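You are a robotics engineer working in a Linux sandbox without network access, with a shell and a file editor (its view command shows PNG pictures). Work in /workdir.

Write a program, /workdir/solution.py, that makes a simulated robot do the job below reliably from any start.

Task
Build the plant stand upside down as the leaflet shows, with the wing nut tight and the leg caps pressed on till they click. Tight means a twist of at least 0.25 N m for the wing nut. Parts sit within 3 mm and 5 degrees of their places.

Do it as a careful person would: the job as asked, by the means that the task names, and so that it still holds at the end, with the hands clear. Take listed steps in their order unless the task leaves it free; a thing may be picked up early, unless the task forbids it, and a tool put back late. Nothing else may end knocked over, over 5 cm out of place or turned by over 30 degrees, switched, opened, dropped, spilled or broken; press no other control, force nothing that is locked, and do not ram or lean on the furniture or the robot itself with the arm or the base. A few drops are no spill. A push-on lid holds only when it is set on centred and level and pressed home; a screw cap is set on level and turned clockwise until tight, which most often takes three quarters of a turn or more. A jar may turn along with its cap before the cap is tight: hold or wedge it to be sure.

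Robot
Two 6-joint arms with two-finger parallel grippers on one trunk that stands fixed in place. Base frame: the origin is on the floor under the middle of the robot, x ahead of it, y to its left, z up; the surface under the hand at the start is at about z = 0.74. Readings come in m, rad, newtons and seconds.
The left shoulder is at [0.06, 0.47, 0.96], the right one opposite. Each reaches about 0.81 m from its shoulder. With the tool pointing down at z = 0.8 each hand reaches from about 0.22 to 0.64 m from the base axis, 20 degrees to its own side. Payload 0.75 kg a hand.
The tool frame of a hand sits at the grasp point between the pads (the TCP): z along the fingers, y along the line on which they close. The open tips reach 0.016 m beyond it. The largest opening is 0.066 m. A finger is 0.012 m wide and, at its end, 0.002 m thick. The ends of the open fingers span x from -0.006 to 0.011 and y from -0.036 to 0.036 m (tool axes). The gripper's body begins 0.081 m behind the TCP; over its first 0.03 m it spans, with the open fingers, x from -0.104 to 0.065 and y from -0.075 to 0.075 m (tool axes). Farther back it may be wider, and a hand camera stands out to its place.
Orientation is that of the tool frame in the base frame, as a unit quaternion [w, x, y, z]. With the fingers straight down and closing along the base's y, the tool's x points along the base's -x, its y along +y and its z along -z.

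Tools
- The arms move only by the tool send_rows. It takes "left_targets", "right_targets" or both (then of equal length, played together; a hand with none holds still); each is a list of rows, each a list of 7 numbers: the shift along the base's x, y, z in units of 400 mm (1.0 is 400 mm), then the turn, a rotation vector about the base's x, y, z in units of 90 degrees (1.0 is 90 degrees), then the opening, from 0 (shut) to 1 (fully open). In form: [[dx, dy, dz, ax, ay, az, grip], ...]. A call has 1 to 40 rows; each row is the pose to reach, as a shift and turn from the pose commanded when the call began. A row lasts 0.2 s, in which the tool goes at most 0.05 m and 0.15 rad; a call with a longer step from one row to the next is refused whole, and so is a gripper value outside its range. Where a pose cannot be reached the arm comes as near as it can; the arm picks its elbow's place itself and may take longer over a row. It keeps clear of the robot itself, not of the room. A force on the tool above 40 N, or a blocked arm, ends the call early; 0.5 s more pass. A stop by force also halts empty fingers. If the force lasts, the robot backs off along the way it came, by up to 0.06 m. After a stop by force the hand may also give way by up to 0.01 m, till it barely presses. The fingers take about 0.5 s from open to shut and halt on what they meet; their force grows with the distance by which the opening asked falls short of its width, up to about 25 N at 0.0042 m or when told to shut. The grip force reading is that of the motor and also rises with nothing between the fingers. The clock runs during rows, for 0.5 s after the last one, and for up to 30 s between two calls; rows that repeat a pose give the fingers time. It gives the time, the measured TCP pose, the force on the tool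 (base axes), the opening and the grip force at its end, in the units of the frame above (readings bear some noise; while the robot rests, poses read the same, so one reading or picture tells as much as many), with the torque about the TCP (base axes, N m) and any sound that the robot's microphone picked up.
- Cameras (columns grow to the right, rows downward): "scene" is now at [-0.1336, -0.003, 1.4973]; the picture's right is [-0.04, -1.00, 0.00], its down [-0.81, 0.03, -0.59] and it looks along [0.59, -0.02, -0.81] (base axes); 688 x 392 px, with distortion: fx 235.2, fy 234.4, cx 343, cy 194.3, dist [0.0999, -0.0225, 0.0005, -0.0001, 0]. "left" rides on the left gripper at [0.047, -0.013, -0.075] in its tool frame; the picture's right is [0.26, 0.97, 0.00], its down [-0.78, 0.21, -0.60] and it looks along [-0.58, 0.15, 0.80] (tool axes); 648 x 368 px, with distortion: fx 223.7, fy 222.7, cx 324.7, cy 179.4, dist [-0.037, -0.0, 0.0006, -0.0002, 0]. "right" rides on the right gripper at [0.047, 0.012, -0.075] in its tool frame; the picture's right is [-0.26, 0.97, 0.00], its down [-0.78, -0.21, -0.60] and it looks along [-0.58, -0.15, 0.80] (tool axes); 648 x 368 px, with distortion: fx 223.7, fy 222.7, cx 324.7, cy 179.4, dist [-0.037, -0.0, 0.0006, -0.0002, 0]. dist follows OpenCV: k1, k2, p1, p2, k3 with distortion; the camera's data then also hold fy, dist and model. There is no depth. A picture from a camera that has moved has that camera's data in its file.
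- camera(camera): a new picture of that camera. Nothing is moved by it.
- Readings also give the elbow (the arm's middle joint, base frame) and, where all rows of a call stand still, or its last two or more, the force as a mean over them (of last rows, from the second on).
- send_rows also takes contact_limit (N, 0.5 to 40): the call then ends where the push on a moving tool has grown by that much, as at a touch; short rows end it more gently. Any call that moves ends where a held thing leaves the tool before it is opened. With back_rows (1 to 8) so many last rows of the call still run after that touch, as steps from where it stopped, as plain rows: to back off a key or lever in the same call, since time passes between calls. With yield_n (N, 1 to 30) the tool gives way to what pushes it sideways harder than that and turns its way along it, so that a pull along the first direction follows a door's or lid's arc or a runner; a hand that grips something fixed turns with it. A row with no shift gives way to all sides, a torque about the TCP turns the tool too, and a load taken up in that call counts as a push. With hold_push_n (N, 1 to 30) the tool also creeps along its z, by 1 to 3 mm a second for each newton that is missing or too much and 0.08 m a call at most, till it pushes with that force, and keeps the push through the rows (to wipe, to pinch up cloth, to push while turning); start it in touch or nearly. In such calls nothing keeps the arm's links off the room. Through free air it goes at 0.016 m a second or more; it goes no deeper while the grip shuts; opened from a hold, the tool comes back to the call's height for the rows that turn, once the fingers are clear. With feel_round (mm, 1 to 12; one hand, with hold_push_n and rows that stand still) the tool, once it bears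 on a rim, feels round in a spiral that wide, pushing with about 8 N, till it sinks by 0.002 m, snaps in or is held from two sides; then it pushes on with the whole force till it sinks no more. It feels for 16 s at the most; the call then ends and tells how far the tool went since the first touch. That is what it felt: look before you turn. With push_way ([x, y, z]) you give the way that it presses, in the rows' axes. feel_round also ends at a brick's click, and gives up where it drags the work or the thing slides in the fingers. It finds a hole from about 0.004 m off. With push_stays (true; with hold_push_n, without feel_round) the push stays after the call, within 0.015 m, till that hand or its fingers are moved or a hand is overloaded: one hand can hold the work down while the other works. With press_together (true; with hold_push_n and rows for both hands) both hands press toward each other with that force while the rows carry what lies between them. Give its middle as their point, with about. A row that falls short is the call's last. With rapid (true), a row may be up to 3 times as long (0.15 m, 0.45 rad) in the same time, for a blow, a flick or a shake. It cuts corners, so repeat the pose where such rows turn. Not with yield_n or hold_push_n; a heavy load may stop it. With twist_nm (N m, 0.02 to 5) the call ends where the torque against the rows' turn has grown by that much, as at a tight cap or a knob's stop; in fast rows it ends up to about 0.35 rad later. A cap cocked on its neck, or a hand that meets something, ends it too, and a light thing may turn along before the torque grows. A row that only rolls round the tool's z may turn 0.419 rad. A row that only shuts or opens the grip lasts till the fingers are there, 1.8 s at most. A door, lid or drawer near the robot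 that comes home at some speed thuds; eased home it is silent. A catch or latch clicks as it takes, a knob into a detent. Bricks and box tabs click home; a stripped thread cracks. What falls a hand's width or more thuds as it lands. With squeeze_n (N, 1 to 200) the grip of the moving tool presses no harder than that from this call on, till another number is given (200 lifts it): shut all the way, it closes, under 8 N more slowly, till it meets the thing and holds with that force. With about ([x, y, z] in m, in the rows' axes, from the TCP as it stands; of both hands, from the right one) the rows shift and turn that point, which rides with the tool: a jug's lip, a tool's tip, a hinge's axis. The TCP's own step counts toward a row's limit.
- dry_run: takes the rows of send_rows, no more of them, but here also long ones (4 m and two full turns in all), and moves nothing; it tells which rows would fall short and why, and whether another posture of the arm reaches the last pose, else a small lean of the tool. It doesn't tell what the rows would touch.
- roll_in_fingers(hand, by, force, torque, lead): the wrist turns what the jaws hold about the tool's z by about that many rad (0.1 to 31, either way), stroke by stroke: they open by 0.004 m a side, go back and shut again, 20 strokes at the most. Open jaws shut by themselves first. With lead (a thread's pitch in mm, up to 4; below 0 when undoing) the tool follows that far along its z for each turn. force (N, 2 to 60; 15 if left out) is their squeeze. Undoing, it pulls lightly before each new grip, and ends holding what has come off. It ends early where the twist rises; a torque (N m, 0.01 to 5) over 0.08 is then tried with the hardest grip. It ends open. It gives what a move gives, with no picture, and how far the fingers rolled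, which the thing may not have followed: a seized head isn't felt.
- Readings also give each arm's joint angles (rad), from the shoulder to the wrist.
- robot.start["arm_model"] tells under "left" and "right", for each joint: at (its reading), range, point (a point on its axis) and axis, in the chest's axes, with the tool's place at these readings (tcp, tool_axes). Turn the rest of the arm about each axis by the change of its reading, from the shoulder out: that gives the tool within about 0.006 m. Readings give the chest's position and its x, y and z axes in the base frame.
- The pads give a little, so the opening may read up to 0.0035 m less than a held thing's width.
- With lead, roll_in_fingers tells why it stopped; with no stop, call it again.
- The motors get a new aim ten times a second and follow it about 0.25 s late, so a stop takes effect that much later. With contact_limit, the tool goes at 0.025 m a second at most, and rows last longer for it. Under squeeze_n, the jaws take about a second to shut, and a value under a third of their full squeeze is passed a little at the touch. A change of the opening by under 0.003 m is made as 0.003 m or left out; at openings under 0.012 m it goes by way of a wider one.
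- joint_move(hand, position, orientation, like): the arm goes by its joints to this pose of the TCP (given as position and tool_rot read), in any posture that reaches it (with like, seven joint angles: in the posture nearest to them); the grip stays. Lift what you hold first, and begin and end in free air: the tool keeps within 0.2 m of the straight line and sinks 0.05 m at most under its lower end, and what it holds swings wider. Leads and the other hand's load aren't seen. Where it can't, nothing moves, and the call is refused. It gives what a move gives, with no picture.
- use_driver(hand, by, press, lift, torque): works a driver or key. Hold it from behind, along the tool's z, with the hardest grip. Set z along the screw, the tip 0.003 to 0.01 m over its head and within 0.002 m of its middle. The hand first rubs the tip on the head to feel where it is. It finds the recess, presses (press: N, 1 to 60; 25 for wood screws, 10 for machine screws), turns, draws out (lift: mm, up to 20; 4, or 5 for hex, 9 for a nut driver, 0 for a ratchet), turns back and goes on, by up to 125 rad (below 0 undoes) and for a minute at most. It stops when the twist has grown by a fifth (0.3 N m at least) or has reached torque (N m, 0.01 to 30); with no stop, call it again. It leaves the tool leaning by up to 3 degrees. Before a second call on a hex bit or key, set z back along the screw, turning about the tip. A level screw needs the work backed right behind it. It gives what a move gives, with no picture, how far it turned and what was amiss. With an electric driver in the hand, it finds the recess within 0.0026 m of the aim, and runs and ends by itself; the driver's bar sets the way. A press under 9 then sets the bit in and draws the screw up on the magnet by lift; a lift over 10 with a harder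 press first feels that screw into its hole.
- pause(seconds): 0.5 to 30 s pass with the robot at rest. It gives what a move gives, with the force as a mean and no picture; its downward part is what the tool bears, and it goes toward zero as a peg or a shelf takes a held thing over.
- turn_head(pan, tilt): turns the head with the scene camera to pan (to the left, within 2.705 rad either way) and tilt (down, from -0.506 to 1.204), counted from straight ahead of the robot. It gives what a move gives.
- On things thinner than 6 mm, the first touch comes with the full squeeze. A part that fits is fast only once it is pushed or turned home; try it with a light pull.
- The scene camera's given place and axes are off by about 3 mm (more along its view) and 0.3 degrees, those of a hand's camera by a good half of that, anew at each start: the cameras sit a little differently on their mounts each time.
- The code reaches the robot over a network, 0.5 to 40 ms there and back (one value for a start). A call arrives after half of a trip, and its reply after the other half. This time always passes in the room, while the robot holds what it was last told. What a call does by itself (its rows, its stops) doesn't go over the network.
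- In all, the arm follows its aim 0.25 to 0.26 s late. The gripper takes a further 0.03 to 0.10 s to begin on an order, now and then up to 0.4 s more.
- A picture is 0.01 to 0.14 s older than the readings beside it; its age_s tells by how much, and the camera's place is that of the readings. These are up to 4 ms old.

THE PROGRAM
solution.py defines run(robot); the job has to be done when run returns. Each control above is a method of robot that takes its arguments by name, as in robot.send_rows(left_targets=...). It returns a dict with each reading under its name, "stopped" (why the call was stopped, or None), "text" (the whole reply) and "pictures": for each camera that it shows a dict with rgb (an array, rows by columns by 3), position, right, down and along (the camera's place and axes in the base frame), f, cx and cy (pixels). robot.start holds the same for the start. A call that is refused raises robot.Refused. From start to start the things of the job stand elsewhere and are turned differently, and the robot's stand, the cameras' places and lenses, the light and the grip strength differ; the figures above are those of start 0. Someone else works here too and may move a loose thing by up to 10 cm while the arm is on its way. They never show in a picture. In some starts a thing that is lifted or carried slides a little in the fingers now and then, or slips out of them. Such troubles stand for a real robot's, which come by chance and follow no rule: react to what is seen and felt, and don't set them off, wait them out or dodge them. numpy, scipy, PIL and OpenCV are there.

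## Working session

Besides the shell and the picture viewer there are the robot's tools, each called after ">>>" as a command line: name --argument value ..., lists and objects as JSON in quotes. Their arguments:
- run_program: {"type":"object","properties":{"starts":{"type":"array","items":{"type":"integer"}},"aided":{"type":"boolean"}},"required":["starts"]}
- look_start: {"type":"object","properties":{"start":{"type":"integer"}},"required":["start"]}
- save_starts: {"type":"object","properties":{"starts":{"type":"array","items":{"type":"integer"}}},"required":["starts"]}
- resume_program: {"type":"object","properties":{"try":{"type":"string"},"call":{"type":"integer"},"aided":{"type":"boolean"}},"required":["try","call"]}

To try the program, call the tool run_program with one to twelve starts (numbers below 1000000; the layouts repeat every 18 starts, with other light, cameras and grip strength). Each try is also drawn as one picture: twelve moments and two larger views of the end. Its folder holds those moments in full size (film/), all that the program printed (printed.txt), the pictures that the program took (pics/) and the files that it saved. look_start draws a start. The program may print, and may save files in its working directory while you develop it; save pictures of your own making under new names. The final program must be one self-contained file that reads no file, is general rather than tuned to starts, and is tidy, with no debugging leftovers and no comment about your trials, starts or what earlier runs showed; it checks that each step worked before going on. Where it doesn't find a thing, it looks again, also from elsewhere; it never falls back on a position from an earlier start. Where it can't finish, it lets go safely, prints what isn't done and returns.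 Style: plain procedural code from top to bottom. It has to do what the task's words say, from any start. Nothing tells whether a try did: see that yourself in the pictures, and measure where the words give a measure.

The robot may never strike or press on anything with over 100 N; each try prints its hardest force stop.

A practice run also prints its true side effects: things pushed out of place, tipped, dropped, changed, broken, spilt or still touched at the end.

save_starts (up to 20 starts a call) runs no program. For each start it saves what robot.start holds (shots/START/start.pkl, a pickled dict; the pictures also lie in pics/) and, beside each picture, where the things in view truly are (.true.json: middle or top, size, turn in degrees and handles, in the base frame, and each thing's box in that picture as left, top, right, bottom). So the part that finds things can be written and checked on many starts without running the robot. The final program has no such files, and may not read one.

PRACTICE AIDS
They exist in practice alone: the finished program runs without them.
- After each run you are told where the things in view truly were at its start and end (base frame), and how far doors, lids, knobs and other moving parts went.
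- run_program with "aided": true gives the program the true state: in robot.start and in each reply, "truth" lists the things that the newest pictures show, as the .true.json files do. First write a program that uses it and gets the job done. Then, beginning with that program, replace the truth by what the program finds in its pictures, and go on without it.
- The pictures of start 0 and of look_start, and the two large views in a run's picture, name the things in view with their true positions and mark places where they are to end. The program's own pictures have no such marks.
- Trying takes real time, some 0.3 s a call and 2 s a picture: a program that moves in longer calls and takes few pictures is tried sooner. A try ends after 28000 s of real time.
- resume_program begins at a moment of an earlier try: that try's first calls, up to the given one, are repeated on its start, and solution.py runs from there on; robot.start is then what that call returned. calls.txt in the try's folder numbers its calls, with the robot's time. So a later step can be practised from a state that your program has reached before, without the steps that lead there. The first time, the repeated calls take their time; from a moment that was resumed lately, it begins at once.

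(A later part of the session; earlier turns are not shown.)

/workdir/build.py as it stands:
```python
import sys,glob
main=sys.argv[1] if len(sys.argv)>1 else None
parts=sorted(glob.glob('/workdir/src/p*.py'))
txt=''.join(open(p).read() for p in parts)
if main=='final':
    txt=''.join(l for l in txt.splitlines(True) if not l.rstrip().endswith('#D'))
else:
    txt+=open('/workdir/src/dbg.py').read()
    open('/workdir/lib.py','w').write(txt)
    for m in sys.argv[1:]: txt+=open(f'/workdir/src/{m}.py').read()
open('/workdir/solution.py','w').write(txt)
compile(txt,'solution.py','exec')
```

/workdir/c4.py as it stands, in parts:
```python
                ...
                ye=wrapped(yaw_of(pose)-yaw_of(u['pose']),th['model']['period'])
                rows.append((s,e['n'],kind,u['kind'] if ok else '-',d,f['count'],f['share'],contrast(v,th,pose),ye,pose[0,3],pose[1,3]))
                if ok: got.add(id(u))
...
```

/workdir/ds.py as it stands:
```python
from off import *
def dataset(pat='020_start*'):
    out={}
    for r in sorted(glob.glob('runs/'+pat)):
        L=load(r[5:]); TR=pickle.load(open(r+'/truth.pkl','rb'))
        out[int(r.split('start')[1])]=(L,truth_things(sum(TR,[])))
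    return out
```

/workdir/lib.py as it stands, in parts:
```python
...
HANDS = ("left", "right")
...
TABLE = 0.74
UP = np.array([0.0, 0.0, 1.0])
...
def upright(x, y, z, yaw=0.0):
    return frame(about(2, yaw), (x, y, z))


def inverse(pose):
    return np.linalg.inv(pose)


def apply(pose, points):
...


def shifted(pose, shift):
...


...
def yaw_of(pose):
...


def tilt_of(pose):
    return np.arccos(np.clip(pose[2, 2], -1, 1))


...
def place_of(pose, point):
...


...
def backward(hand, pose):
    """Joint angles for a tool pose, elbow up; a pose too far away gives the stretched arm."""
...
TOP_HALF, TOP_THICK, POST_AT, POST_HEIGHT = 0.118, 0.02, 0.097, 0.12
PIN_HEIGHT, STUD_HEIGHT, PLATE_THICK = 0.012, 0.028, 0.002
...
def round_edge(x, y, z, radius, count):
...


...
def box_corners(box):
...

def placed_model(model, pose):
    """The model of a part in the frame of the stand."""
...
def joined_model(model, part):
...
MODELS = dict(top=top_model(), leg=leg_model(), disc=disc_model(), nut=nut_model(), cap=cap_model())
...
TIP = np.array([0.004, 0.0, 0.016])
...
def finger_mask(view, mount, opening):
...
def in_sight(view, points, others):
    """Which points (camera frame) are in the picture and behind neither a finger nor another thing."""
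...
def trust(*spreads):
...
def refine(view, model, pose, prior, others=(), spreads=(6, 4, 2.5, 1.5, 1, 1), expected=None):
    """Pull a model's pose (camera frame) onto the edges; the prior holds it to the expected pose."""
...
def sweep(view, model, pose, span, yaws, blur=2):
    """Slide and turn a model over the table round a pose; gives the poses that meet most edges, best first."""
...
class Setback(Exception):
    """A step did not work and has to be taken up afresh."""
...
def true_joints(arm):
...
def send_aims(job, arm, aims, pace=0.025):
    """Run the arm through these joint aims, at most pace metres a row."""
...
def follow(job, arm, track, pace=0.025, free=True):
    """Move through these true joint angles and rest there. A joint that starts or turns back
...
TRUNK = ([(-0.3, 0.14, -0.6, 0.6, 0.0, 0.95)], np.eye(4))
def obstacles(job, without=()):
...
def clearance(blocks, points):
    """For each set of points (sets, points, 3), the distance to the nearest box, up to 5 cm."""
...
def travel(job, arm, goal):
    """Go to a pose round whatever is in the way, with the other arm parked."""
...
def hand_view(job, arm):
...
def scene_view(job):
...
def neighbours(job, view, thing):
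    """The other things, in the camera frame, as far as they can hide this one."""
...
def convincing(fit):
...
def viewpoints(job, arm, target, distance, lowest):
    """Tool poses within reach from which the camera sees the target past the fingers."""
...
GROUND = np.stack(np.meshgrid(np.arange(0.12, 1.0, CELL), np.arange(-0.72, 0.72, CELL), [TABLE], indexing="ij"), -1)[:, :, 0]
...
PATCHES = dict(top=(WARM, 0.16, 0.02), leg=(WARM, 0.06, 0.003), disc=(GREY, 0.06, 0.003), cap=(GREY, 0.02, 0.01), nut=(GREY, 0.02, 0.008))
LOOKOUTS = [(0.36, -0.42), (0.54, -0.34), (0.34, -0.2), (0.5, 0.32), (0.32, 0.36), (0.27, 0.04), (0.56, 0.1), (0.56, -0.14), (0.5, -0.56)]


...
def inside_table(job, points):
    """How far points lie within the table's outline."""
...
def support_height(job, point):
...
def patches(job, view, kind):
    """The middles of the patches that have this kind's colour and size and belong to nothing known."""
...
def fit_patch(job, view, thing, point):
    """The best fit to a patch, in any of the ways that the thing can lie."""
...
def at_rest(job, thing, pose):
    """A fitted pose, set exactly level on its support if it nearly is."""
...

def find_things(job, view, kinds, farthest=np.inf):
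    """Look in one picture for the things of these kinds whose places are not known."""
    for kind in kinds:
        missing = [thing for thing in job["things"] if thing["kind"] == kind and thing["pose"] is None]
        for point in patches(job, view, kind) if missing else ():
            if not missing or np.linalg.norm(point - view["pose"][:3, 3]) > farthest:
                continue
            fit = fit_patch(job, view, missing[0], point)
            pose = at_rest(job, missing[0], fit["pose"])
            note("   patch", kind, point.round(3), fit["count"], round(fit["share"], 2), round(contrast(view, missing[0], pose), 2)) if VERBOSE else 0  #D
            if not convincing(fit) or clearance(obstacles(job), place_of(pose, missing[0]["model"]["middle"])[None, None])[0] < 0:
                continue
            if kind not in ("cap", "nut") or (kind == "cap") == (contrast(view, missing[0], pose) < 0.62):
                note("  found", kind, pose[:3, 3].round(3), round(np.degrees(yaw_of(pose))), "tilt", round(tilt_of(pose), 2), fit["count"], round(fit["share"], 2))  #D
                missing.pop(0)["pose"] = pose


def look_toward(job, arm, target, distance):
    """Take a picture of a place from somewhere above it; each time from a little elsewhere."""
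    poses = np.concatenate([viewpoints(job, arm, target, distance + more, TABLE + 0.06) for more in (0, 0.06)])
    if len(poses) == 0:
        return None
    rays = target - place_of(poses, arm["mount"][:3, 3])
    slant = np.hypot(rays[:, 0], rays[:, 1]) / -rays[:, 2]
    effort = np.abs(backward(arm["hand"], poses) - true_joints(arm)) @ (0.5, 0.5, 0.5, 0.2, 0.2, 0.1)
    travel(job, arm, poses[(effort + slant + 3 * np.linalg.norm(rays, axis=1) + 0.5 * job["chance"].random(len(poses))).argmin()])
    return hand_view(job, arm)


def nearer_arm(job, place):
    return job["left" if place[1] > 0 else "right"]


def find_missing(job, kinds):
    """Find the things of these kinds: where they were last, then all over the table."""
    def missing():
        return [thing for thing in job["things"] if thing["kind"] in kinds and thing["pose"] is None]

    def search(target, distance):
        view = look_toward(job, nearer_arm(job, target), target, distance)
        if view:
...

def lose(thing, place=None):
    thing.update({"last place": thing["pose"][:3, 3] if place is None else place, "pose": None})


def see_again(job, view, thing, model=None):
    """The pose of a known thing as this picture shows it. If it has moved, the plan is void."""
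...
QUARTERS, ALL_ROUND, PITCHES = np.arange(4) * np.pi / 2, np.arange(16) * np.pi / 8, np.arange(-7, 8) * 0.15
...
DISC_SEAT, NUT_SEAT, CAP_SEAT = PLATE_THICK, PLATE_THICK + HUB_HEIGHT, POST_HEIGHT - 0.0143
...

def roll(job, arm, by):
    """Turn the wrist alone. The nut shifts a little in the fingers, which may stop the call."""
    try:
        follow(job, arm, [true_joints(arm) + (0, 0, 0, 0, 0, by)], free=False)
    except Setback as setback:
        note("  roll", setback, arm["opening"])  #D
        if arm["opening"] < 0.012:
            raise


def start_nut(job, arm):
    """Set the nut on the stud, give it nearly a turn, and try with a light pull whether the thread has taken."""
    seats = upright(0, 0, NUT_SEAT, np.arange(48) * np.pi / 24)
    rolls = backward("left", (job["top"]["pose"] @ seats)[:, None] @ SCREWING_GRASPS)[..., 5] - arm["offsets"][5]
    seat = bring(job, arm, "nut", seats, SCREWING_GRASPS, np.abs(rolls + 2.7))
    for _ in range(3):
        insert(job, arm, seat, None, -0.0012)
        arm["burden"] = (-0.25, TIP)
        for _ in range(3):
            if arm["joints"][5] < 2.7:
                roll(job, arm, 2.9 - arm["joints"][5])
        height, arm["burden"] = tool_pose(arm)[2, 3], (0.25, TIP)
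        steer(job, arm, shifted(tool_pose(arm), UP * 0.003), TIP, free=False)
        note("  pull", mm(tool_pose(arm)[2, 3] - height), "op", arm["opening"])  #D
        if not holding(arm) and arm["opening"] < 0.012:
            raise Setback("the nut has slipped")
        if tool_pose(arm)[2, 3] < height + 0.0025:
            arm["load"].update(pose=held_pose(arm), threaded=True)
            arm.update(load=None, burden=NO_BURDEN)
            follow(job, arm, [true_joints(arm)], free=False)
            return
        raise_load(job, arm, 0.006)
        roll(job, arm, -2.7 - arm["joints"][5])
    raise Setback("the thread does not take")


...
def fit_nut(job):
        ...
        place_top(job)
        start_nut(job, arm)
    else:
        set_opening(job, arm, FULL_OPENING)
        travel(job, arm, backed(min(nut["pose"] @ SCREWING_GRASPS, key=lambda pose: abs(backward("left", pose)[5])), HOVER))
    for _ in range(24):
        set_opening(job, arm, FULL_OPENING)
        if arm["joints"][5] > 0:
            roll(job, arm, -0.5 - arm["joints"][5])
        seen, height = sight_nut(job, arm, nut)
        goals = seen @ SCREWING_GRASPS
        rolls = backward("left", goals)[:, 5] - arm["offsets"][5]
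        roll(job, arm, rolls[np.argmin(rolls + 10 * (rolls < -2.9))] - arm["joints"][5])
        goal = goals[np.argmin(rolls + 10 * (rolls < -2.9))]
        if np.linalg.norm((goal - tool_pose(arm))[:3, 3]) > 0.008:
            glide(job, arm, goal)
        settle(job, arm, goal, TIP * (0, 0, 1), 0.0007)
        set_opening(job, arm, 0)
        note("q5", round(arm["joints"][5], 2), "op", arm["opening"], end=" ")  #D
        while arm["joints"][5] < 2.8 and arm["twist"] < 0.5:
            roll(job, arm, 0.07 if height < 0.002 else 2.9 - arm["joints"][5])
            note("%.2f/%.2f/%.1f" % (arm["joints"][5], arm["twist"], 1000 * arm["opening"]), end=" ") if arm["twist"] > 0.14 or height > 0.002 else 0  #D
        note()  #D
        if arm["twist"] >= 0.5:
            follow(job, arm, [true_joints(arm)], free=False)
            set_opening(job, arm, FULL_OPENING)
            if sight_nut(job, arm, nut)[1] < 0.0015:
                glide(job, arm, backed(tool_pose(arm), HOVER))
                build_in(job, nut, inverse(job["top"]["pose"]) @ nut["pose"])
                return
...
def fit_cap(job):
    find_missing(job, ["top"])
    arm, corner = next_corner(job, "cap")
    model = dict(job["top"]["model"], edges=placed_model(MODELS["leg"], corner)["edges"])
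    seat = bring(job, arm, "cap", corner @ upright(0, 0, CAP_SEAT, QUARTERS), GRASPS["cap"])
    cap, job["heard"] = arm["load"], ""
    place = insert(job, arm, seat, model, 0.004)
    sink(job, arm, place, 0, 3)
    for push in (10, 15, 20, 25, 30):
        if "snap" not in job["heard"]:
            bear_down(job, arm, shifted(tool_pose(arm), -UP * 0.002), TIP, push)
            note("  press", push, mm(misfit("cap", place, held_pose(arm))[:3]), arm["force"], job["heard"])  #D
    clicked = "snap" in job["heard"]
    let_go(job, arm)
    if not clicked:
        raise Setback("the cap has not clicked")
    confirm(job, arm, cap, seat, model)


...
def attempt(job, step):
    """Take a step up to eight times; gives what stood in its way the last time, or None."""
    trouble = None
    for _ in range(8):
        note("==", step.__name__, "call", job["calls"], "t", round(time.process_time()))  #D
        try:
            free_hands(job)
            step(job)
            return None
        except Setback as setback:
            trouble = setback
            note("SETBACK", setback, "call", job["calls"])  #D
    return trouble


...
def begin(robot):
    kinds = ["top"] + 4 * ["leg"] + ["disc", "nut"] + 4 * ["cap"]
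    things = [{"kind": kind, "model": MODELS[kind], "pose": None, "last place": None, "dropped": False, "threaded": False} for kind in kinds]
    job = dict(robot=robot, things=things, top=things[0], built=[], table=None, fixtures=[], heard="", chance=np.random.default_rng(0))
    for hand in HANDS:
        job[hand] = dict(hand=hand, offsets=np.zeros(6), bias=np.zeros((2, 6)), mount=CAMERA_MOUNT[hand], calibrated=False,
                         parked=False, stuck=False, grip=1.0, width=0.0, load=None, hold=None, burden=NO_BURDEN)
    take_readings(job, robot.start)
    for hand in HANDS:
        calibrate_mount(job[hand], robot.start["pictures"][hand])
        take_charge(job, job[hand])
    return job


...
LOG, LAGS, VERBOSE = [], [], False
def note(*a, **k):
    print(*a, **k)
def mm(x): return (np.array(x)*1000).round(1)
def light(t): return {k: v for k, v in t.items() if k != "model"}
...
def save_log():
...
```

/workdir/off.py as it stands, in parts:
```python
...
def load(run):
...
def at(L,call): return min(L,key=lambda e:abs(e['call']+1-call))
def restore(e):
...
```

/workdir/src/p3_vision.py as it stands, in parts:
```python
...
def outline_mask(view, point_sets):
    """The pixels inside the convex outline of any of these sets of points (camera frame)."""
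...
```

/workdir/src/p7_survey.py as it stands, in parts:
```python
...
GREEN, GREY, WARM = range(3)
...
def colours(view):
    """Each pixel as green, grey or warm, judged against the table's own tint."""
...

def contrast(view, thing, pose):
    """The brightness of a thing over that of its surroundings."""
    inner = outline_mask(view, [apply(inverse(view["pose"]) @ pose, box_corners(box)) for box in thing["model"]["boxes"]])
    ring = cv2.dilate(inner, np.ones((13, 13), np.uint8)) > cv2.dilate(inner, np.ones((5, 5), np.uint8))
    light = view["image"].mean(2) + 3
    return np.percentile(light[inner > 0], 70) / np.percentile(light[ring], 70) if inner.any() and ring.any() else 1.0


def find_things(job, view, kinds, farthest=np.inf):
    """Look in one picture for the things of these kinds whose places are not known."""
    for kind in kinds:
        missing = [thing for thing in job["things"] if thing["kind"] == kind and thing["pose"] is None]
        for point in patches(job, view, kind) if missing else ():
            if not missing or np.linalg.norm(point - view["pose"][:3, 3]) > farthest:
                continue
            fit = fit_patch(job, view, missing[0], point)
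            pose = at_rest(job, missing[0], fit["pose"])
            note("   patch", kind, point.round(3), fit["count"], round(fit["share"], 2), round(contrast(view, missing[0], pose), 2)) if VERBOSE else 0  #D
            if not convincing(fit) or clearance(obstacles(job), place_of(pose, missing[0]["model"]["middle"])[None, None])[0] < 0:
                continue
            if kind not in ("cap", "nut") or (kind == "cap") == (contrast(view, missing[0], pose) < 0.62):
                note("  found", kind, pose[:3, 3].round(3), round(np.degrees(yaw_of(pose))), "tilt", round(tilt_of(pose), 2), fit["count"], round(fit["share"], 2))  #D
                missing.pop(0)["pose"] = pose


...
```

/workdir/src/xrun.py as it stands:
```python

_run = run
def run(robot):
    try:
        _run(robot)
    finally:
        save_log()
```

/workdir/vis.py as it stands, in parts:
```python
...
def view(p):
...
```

```bash
cd /workdir && python - <<'EOF'
p='src/p7_survey.py'; s=open(p).read()
a=s.index('def contrast('); b=s.index('def find_things(')
s=s[:a]+'''def stands_out(view, thing, pose):
    """How much of what surrounds a small thing has the colour of the table, or of the stand that it lies on."""
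    inner = outline_mask(view, [apply(inverse(view["pose"]) @ pose, box_corners(box)) for box in thing["model"]["boxes"]])
    ring = cv2.dilate(inner, np.ones((13, 13), np.uint8)) > cv2.dilate(inner, np.ones((5, 5), np.uint8))
    ground = colours(view) == GREEN if place_of(pose, thing["model"]["middle"])[2] < TABLE + TOP_THICK else colours(view) != GREY
    return (ring & ground & ~view["blind"]).sum() / max(1, ring.sum())


'''+s[b:]
open(p,'w').write(s)
EOF
python build.py xrun; sed -i 's/contrast(v,th,pose)/stands_out(v,th,pose)/' c4.py; time python c4.py
```

```text
no patch 57 12 cap [ 0.439 -0.404] 0.32
model cap true cap 169 share [0.53 0.71 0.86 0.9  0.98 1.  ] contrast [0.57 0.75 1.   1.   1.  ] yaw>0.15 2
model cap true nut 38 share [0.25 0.33 0.41 0.45 0.59 0.63] contrast [0.5  0.67 0.88 0.97 1.  ] yaw>0.15 33
model cap true - 75 share [0.07 0.18 0.36 0.42 0.68 0.72] contrast [0.   0.18 0.41 0.86 0.99] yaw>0.15 52
model nut true cap 140 share [0.21 0.23 0.3  0.35 0.47 0.51] contrast [0.45 0.59 0.85 0.97 1.  ] yaw>0.15 133
model nut true nut 41 share [0.74 0.77 0.81 0.86 0.94 0.95] contrast [0.71 1.   1.   1.   1.  ] yaw>0.15 1
model nut true - 92 share [0.06 0.13 0.27 0.37 0.56 1.  ] contrast [0.17 0.21 0.61 0.87 0.97] yaw>0.15 80
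(55, 22, 'cap', '-') [ 0.48 74.    0.72  0.4   0.08  0.66 -0.03]
(55, 22, 'cap', '-') [ 0.41 60.    0.6   0.57  0.63  0.72  0.17]
(55, 22, 'nut', '-') [ 0.49 54.    0.81  0.18  0.08  0.7  -0.04]
(55, 22, 'nut', '-') [ 0.41 65.    0.51  0.6   0.64  0.72  0.18]
(55, 23, 'cap', '-') [ 0.41 57.    0.56  0.58  0.65  0.72  0.17]
(57, 12, 'cap', '-') [ 0.32 32.    0.68  0.36 -0.05  0.43 -0.38]
(57, 12, 'nut', '-') [ 0.32 12.    1.    0.49  0.03  0.42 -0.38]
(57, 17, 'cap', '-') [ 0.44 42.    0.58  0.84  0.23  0.75  0.13]
(58, 18, 'cap', '-') [ 0.43 70.    0.71  0.28 -0.43  0.71 -0.33]
(58, 18, 'nut', '-') [ 0.44 67.    0.54  0.2  -0.95  0.71 -0.36]
(58, 20, 'cap', '-') [ 0.32 57.    0.56  0.16 -0.37  0.28 -0.41]
(59, 13, 'cap', 'cap') [ 0.3  36.    0.53  1.    0.34  0.34 -0.26]
(59, 19, 'nut', '-') [ 0.46 63.    0.54  0.58 -1.03  0.32 -0.24]
(60, 12, 'cap', '-') [ 0.38 60.    0.65  0.02 -0.68  0.74 -0.5 ]
(60, 13, 'cap', '-') [ 0.4  55.    0.53  0.21  0.16  0.61 -0.2 ]
(60, 15, 'cap', '-') [ 0.43 63.    0.61  0.32 -0.59  0.28  0.69]
(60, 15, 'cap', '-') [ 0.32 36.    0.52  0.24  0.24  0.19  0.27]
(60, 16, 'cap', 'cap') [ 0.29 38.    0.58  0.95  0.02  0.23  0.02]
(60, 16, 'nut', '-') [ 0.5  34.    0.56  0.25 -0.32  0.2   0.44]
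(60, 18, 'cap', '-') [ 0.29 58.    0.57  0.    0.23  0.61 -0.21]
(60, 19, 'cap', '-') [ 0.38 71.    0.7   0.01  0.04  0.74 -0.48]
(60, 20, 'cap', 'cap') [ 0.49 81.    0.84  0.97 -0.56  0.22  0.02]
(60, 22, 'cap', '-') [ 0.39 52.    0.53  0.23 -0.52  0.62  0.1 ]
(61, 13, 'cap', 'cap') [ 0.37 41.    0.65  0.63 -0.06  0.55 -0.28]
(61, 14, 'cap', '-') [ 0.49 55.    0.56  0.51 -0.68  0.6   0.68]
(61, 15, 'cap', '-') [ 0.43 58.    0.56  0.41  0.09  0.31  0.69]
(63, 12, 'cap', '-') [ 0.31 64.    0.68  0.63  0.24  0.63 -0.31]
(64, 16, 'cap', '-') [ 0.29 37.    0.56  0.48  0.17  0.27  0.01]
(64, 18, 'cap', '-') [ 0.35 43.    0.57  0.53 -0.36  0.69 -0.28]
(64, 18, 'nut', '-') [ 0.36 65.    0.56  0.57  1.18  0.69 -0.29]
(66, 15, 'nut', 'nut') [ 0.47 87.    0.78  0.71 -0.17  0.62  0.43]
(69, 14, 'cap', '-') [ 0.5  61.    0.62  0.4  -0.46  0.62  0.69]
(69, 18, 'cap', '-') [ 0.43 52.    0.54  0.21 -0.08  0.7  -0.01]
(69, 18, 'cap', '-') [ 0.44 54.    0.56  0.24 -0.01  0.7   0.03]
(69, 18, 'cap', '-') [ 0.41 48.    0.51  0.24 -0.06  0.69 -0.02]
(69, 18, 'nut', '-') [ 0.44 76.    0.54  0.29 -0.6   0.69  0.02]
(69, 18, 'nut', '-') [ 0.42 73.    0.59  0.31 -0.61  0.69 -0.02]
(69, 18, 'nut', '-') [ 0.46 74.    0.6   0.26  0.59  0.7   0.06]
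real	1m9.497s
user	1m39.313s
sys	0m1.731s
```

```bash
cd /workdir && python - <<'EOF'
p='src/p7_survey.py'; s=open(p).read()
s=s.replace('''LOOKOUTS = [(0.36, -0.42), (0.54, -0.34), (0.34, -0.2), (0.5, 0.32), (0.32, 0.36), (0.27, 0.04), (0.56, 0.1), (0.56, -0.14), (0.5, -0.56)]
''','')
a=s.index('def find_things('); b=s.index('def lose(')
s=s[:a]+'''def find_things(job, view, kinds, farthest=np.inf):
    """Look in one picture for the things of these kinds whose places are not known."""
    for kind in kinds:
        missing = [thing for thing in job["things"] if thing["kind"] == kind and thing["pose"] is None]
        for point in patches(job, view, kind) if missing else ():
            if not missing or np.linalg.norm(point - view["pose"][:3, 3]) > farthest:
                continue
            thing = min(missing, key=lambda thing: np.linalg.norm(thing["last place"] - point))
            fit = fit_patch(job, view, thing, point)
            pose = at_rest(job, thing, fit["pose"])
            note("   patch", kind, point.round(3), fit["count"], round(fit["share"], 2), round(stands_out(view, thing, pose), 2)) if VERBOSE else 0  #D
            if not convincing(fit) or clearance(obstacles(job), place_of(pose, thing["model"]["middle"])[None, None])[0] < 0:
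                continue
            if kind not in ("cap", "nut") or stands_out(view, thing, pose) > 0.7:
                note("  found", kind, pose[:3, 3].round(3), round(np.degrees(yaw_of(pose))), "tilt", round(tilt_of(pose), 2), fit["count"], round(fit["share"], 2))  #D
                thing["pose"], missing = pose, [other for other in missing if other is not thing]


def well_seen(job, view, places):
    """Which places the picture shows from near by and with a margin all round."""
    points = apply(inverse(view["pose"]), (places[:, None] + round_edge(0, 0, 0.01, 0.022, 4)[:, :3]).reshape(-1, 3))
    seen = in_sight(view, points, neighbours(job, view, None)) & (np.linalg.norm(points, axis=1) < 0.42)
    return seen.reshape(-1, 4).all(1)


def look_toward(job, arm, target, distance, places, worth):
    """Take a picture toward the target, from where it shows most of the places that are worth seeing."""
    poses = np.concatenate([viewpoints(job, arm, target, distance + more, TABLE + 0.06) for more in (0, 0.06)])
    if len(poses) == 0:
        return None
    rays = target - place_of(poses, arm["mount"][:3, 3])
    slant = np.hypot(rays[:, 0], rays[:, 1]) / -rays[:, 2]
    effort = np.abs(backward(arm["hand"], poses) - true_joints(arm)) @ (0.3, 0.3, 0.3, 0.1, 0.1, 0.05)
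    poses = poses[np.argsort(effort + slant + job["chance"].random(len(poses)))[:20]]
    lens = dict(arm["lens"], blind=finger_mask(arm["lens"], arm["mount"], arm["opening"]))
    travel(job, arm, max(poses, key=lambda pose: worth @ well_seen(job, dict(lens, pose=pose @ arm["mount"]), places)))
    return hand_view(job, arm)


def nearer_arm(job, place):
    return job["left" if place[1] > 0 else "right"]


def find_missing(job, kinds):
    """Find the things of these kinds: round where they were last, then farther and farther off."""
    def missing():
        return [thing for thing in job["things"] if thing["kind"] in kinds and thing["pose"] is None]

    places = GROUND[::6, ::6].reshape(-1, 3)
    places = places[(np.maximum(inside_table(job, places), inside_table(job, places + (0.04, 0, 0))) > 0) & (places[:, 0] < 0.74)]
    places = places[clearance(job["fixtures"] + [TRUNK], places[:, None]) > 0.01]
    places[:, 2], unseen = [support_height(job, place) for place in places], np.ones(len(places))
    for look in range(16):
        if look == 2 and any(thing["kind"] in ("top", "leg", "disc") for thing in missing()):
            find_things(job, scene_view(job), ("top", "leg", "disc"))
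        if not missing():
            return
        spread = 0.08 if missing()[0]["seen before"] else 0.6
        worth = unseen / (1 + (np.linalg.norm(places - missing()[0]["last place"], axis=1) / spread) ** 2) ** 2
        distances = np.linalg.norm(places[:, None] - places, axis=2)
        target = places[((distances < spread / 5 + 0.02) @ worth * np.sqrt(unseen)).argmax()]
        view = look_toward(job, nearer_arm(job, target), target, 0.2 if missing()[0]["seen before"] else 0.28, places, worth)
        unseen[np.linalg.norm(places - target, axis=1) < 0.05] *= 0.5
        if view:
            find_things(job, view, list(PATCHES), 0.45)
            unseen[well_seen(job, view, places)] *= 0.15
    if missing():
        raise Setback("the %s is not to be seen" % missing()[0]["kind"])


'''+s[b:]
s=s.replace('''    thing.update({"last place": thing["pose"][:3, 3] if place is None else place, "pose": None})''','''    place = place_of(thing["pose"], thing["model"]["middle"]) if place is None else place
    thing.update({"last place": np.r_[place[:2], TABLE], "seen before": True, "pose": None})''')
open(p,'w').write(s)

p='src/p9_build.py'; s=open(p).read()
s=s.replace('''    things = [{"kind": kind, "model": MODELS[kind], "pose": None, "last place": None, "dropped": False, "threaded": False} for kind in kinds]''',
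'''    things = [{"kind": kind, "model": MODELS[kind], "pose": None, "last place": np.array([0.4, 0.0, TABLE]),
               "seen before": False, "dropped": False, "threaded": False} for kind in kinds]''')
s=s.replace('''    model = dict(job["top"]["model"], edges=placed_model(MODELS["leg"], corner)["edges"])''',
'''    model = joined_model(job["top"]["model"], dict(placed_model(MODELS["leg"], corner), solids=[], boxes=[]))''')
a=s.index('def roll('); b=s.index('def start_nut(')
s=s[:a]+'''def roll(job, arm, angle):
    """Turn the wrist alone to this angle. The nut shifts a little in the fingers, which may stop the call."""
    try:
        send_aims(job, arm, [np.r_[arm["aim"][:5], angle]])
    except Setback as setback:
        note("  roll", setback, arm["opening"])  #D
        if arm["opening"] < 0.012:
            raise


'''+s[b:]
s=s.replace('''        arm["burden"] = (-0.25, TIP)
        for _ in range(3):
            if arm["joints"][5] < 2.7:
                roll(job, arm, 2.9 - arm["joints"][5])
''','''        arm["burden"] = (-0.25, TIP)
        follow(job, arm, [true_joints(arm)], free=False)
        for _ in range(3):
            if arm["joints"][5] < 2.7:
                roll(job, arm, 2.9)
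''')
s=s.replace('roll(job, arm, -2.7 - arm["joints"][5])','roll(job, arm, -2.7)')
s=s.replace('roll(job, arm, -0.5 - arm["joints"][5])','roll(job, arm, -0.5)')
s=s.replace('''        roll(job, arm, rolls[np.argmin(rolls + 10 * (rolls < -2.9))] - arm["joints"][5])
        goal = goals[np.argmin(rolls + 10 * (rolls < -2.9))]
''','''        first = np.argmin(rolls + 10 * (rolls < -2.9))
        goal = shifted(goals[first], UP * 0.002)
        roll(job, arm, rolls[first])
''')
s=s.replace('''        while arm["joints"][5] < 2.8 and arm["twist"] < 0.5:
            roll(job, arm, 0.07 if height < 0.002 else 2.9 - arm["joints"][5])
''','''        while arm["opening"] < 0.026 and arm["aim"][5] < 2.85 and arm["twist"] < 0.5:
            roll(job, arm, min(2.9, arm["aim"][5] + (np.clip((0.53 - arm["twist"]) / 1.6, 0.05, 0.3) if height < 0.002 else 6)))
''')
s=s.replace('''        note("==", step.__name__, "call", job["calls"], "t", round(time.process_time()))  #D
''','''        note("==", step.__name__, "call", job["calls"], "t", round(time.process_time())); keep_state(job, step)  #D
''')
s=s.replace('''            note("SETBACK", setback, "call", job["calls"])  #D''','''            note("SETBACK", setback, "call", job["calls"]); TROUBLES.append("%s %d: %s" % (step.__name__, job["calls"], setback))  #D''')
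open(p,'w').write(s)

p='src/dbg.py'; s=open(p).read()
s=s.replace('''def note(*a, **k):
    print(*a, **k)
''','''TROUBLES, NOTES = [], [None]
def note(*a, **k):
    print(*a, **k, file=NOTES[0], flush=True)
def keep_state(job, step):
    if NOTES[0]:
        st = {k: v for k, v in job.items() if k != "robot"}
        st["things"] = [light(t) for t in job["things"]]; st["top"] = None
        for h in HANDS:
            a = job[h]
            st[h] = dict(a, lens={k: v for k, v in a["lens"].items() if k in ("focal", "centre", "dist")}, load=next((i for i, t in enumerate(job["things"]) if t is a["load"]), None))
        pickle.dump((step.__name__, st), open("state_%04d.pkl" % job["calls"], "wb"))
def revive(robot, st):
    job = dict(st, robot=robot)
    job["things"] = [dict(t, model=MODELS[t["kind"]]) for t in st["things"]]; job["top"] = job["things"][0]
    for kind, seat in job["built"]: job["top"]["model"] = joined_model(job["top"]["model"], placed_model(MODELS[kind], seat))
    for h in HANDS:
        job[h] = dict(st[h], load=None if st[h]["load"] is None else job["things"][st[h]["load"]], lens=dict(st[h]["lens"], blind=np.zeros((368, 648), bool)))
    return job
''')
open(p,'w').write(s)
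open('src/xrun.py','w').write('''
_run = run
def run(robot):
    NOTES[0] = open("notes.txt", "w")
    try:
        _run(robot)
    finally:
        save_log(); print(len(TROUBLES), "setbacks")
''')
EOF
python build.py xrun; cat > a6.py <<'EOF'
from off import *
import lib
L=load('019_start52'); e=at(L,412); job,arm,v=restore(e); nut=[t for t in job['things'] if t['kind']=='nut'][0]
view=v; stand, back = see_again(job, view, job["top"]), inverse(view["pose"])
height = (inverse(job["top"]["pose"]) @ nut["pose"])[2, 3]; print(mm(height-NUT_SEAT))
prior, others = trust(0.0003, 0.0003, 0.002, 0.005, 0.005, 0.3), neighbours(job, view, nut)
trials = sweep(view, nut["model"], stand @ upright(0, 0, np.clip(height, NUT_SEAT, STUD_HEIGHT)), 0.003, ALL_ROUND / 2)[:3]
for trial in trials:
    f=refine(view, nut["model"], back @ stand @ upright(0, 0, height, yaw_of(inverse(stand) @ trial)), prior, others); print(f['count'],f['share'],mm((inverse(stand)@v['pose']@f['pose'])[:3,3]-UP*NUT_SEAT))
EOF
python a6.py
```

```text
16.9
76 0.5390070921985816 [ 0.2  0.2 13.7]
52 0.39097744360902253 [-0.6 -1.1 14.7]
39 0.30952380952380953 [ 0.2  0.3 14.1]
```

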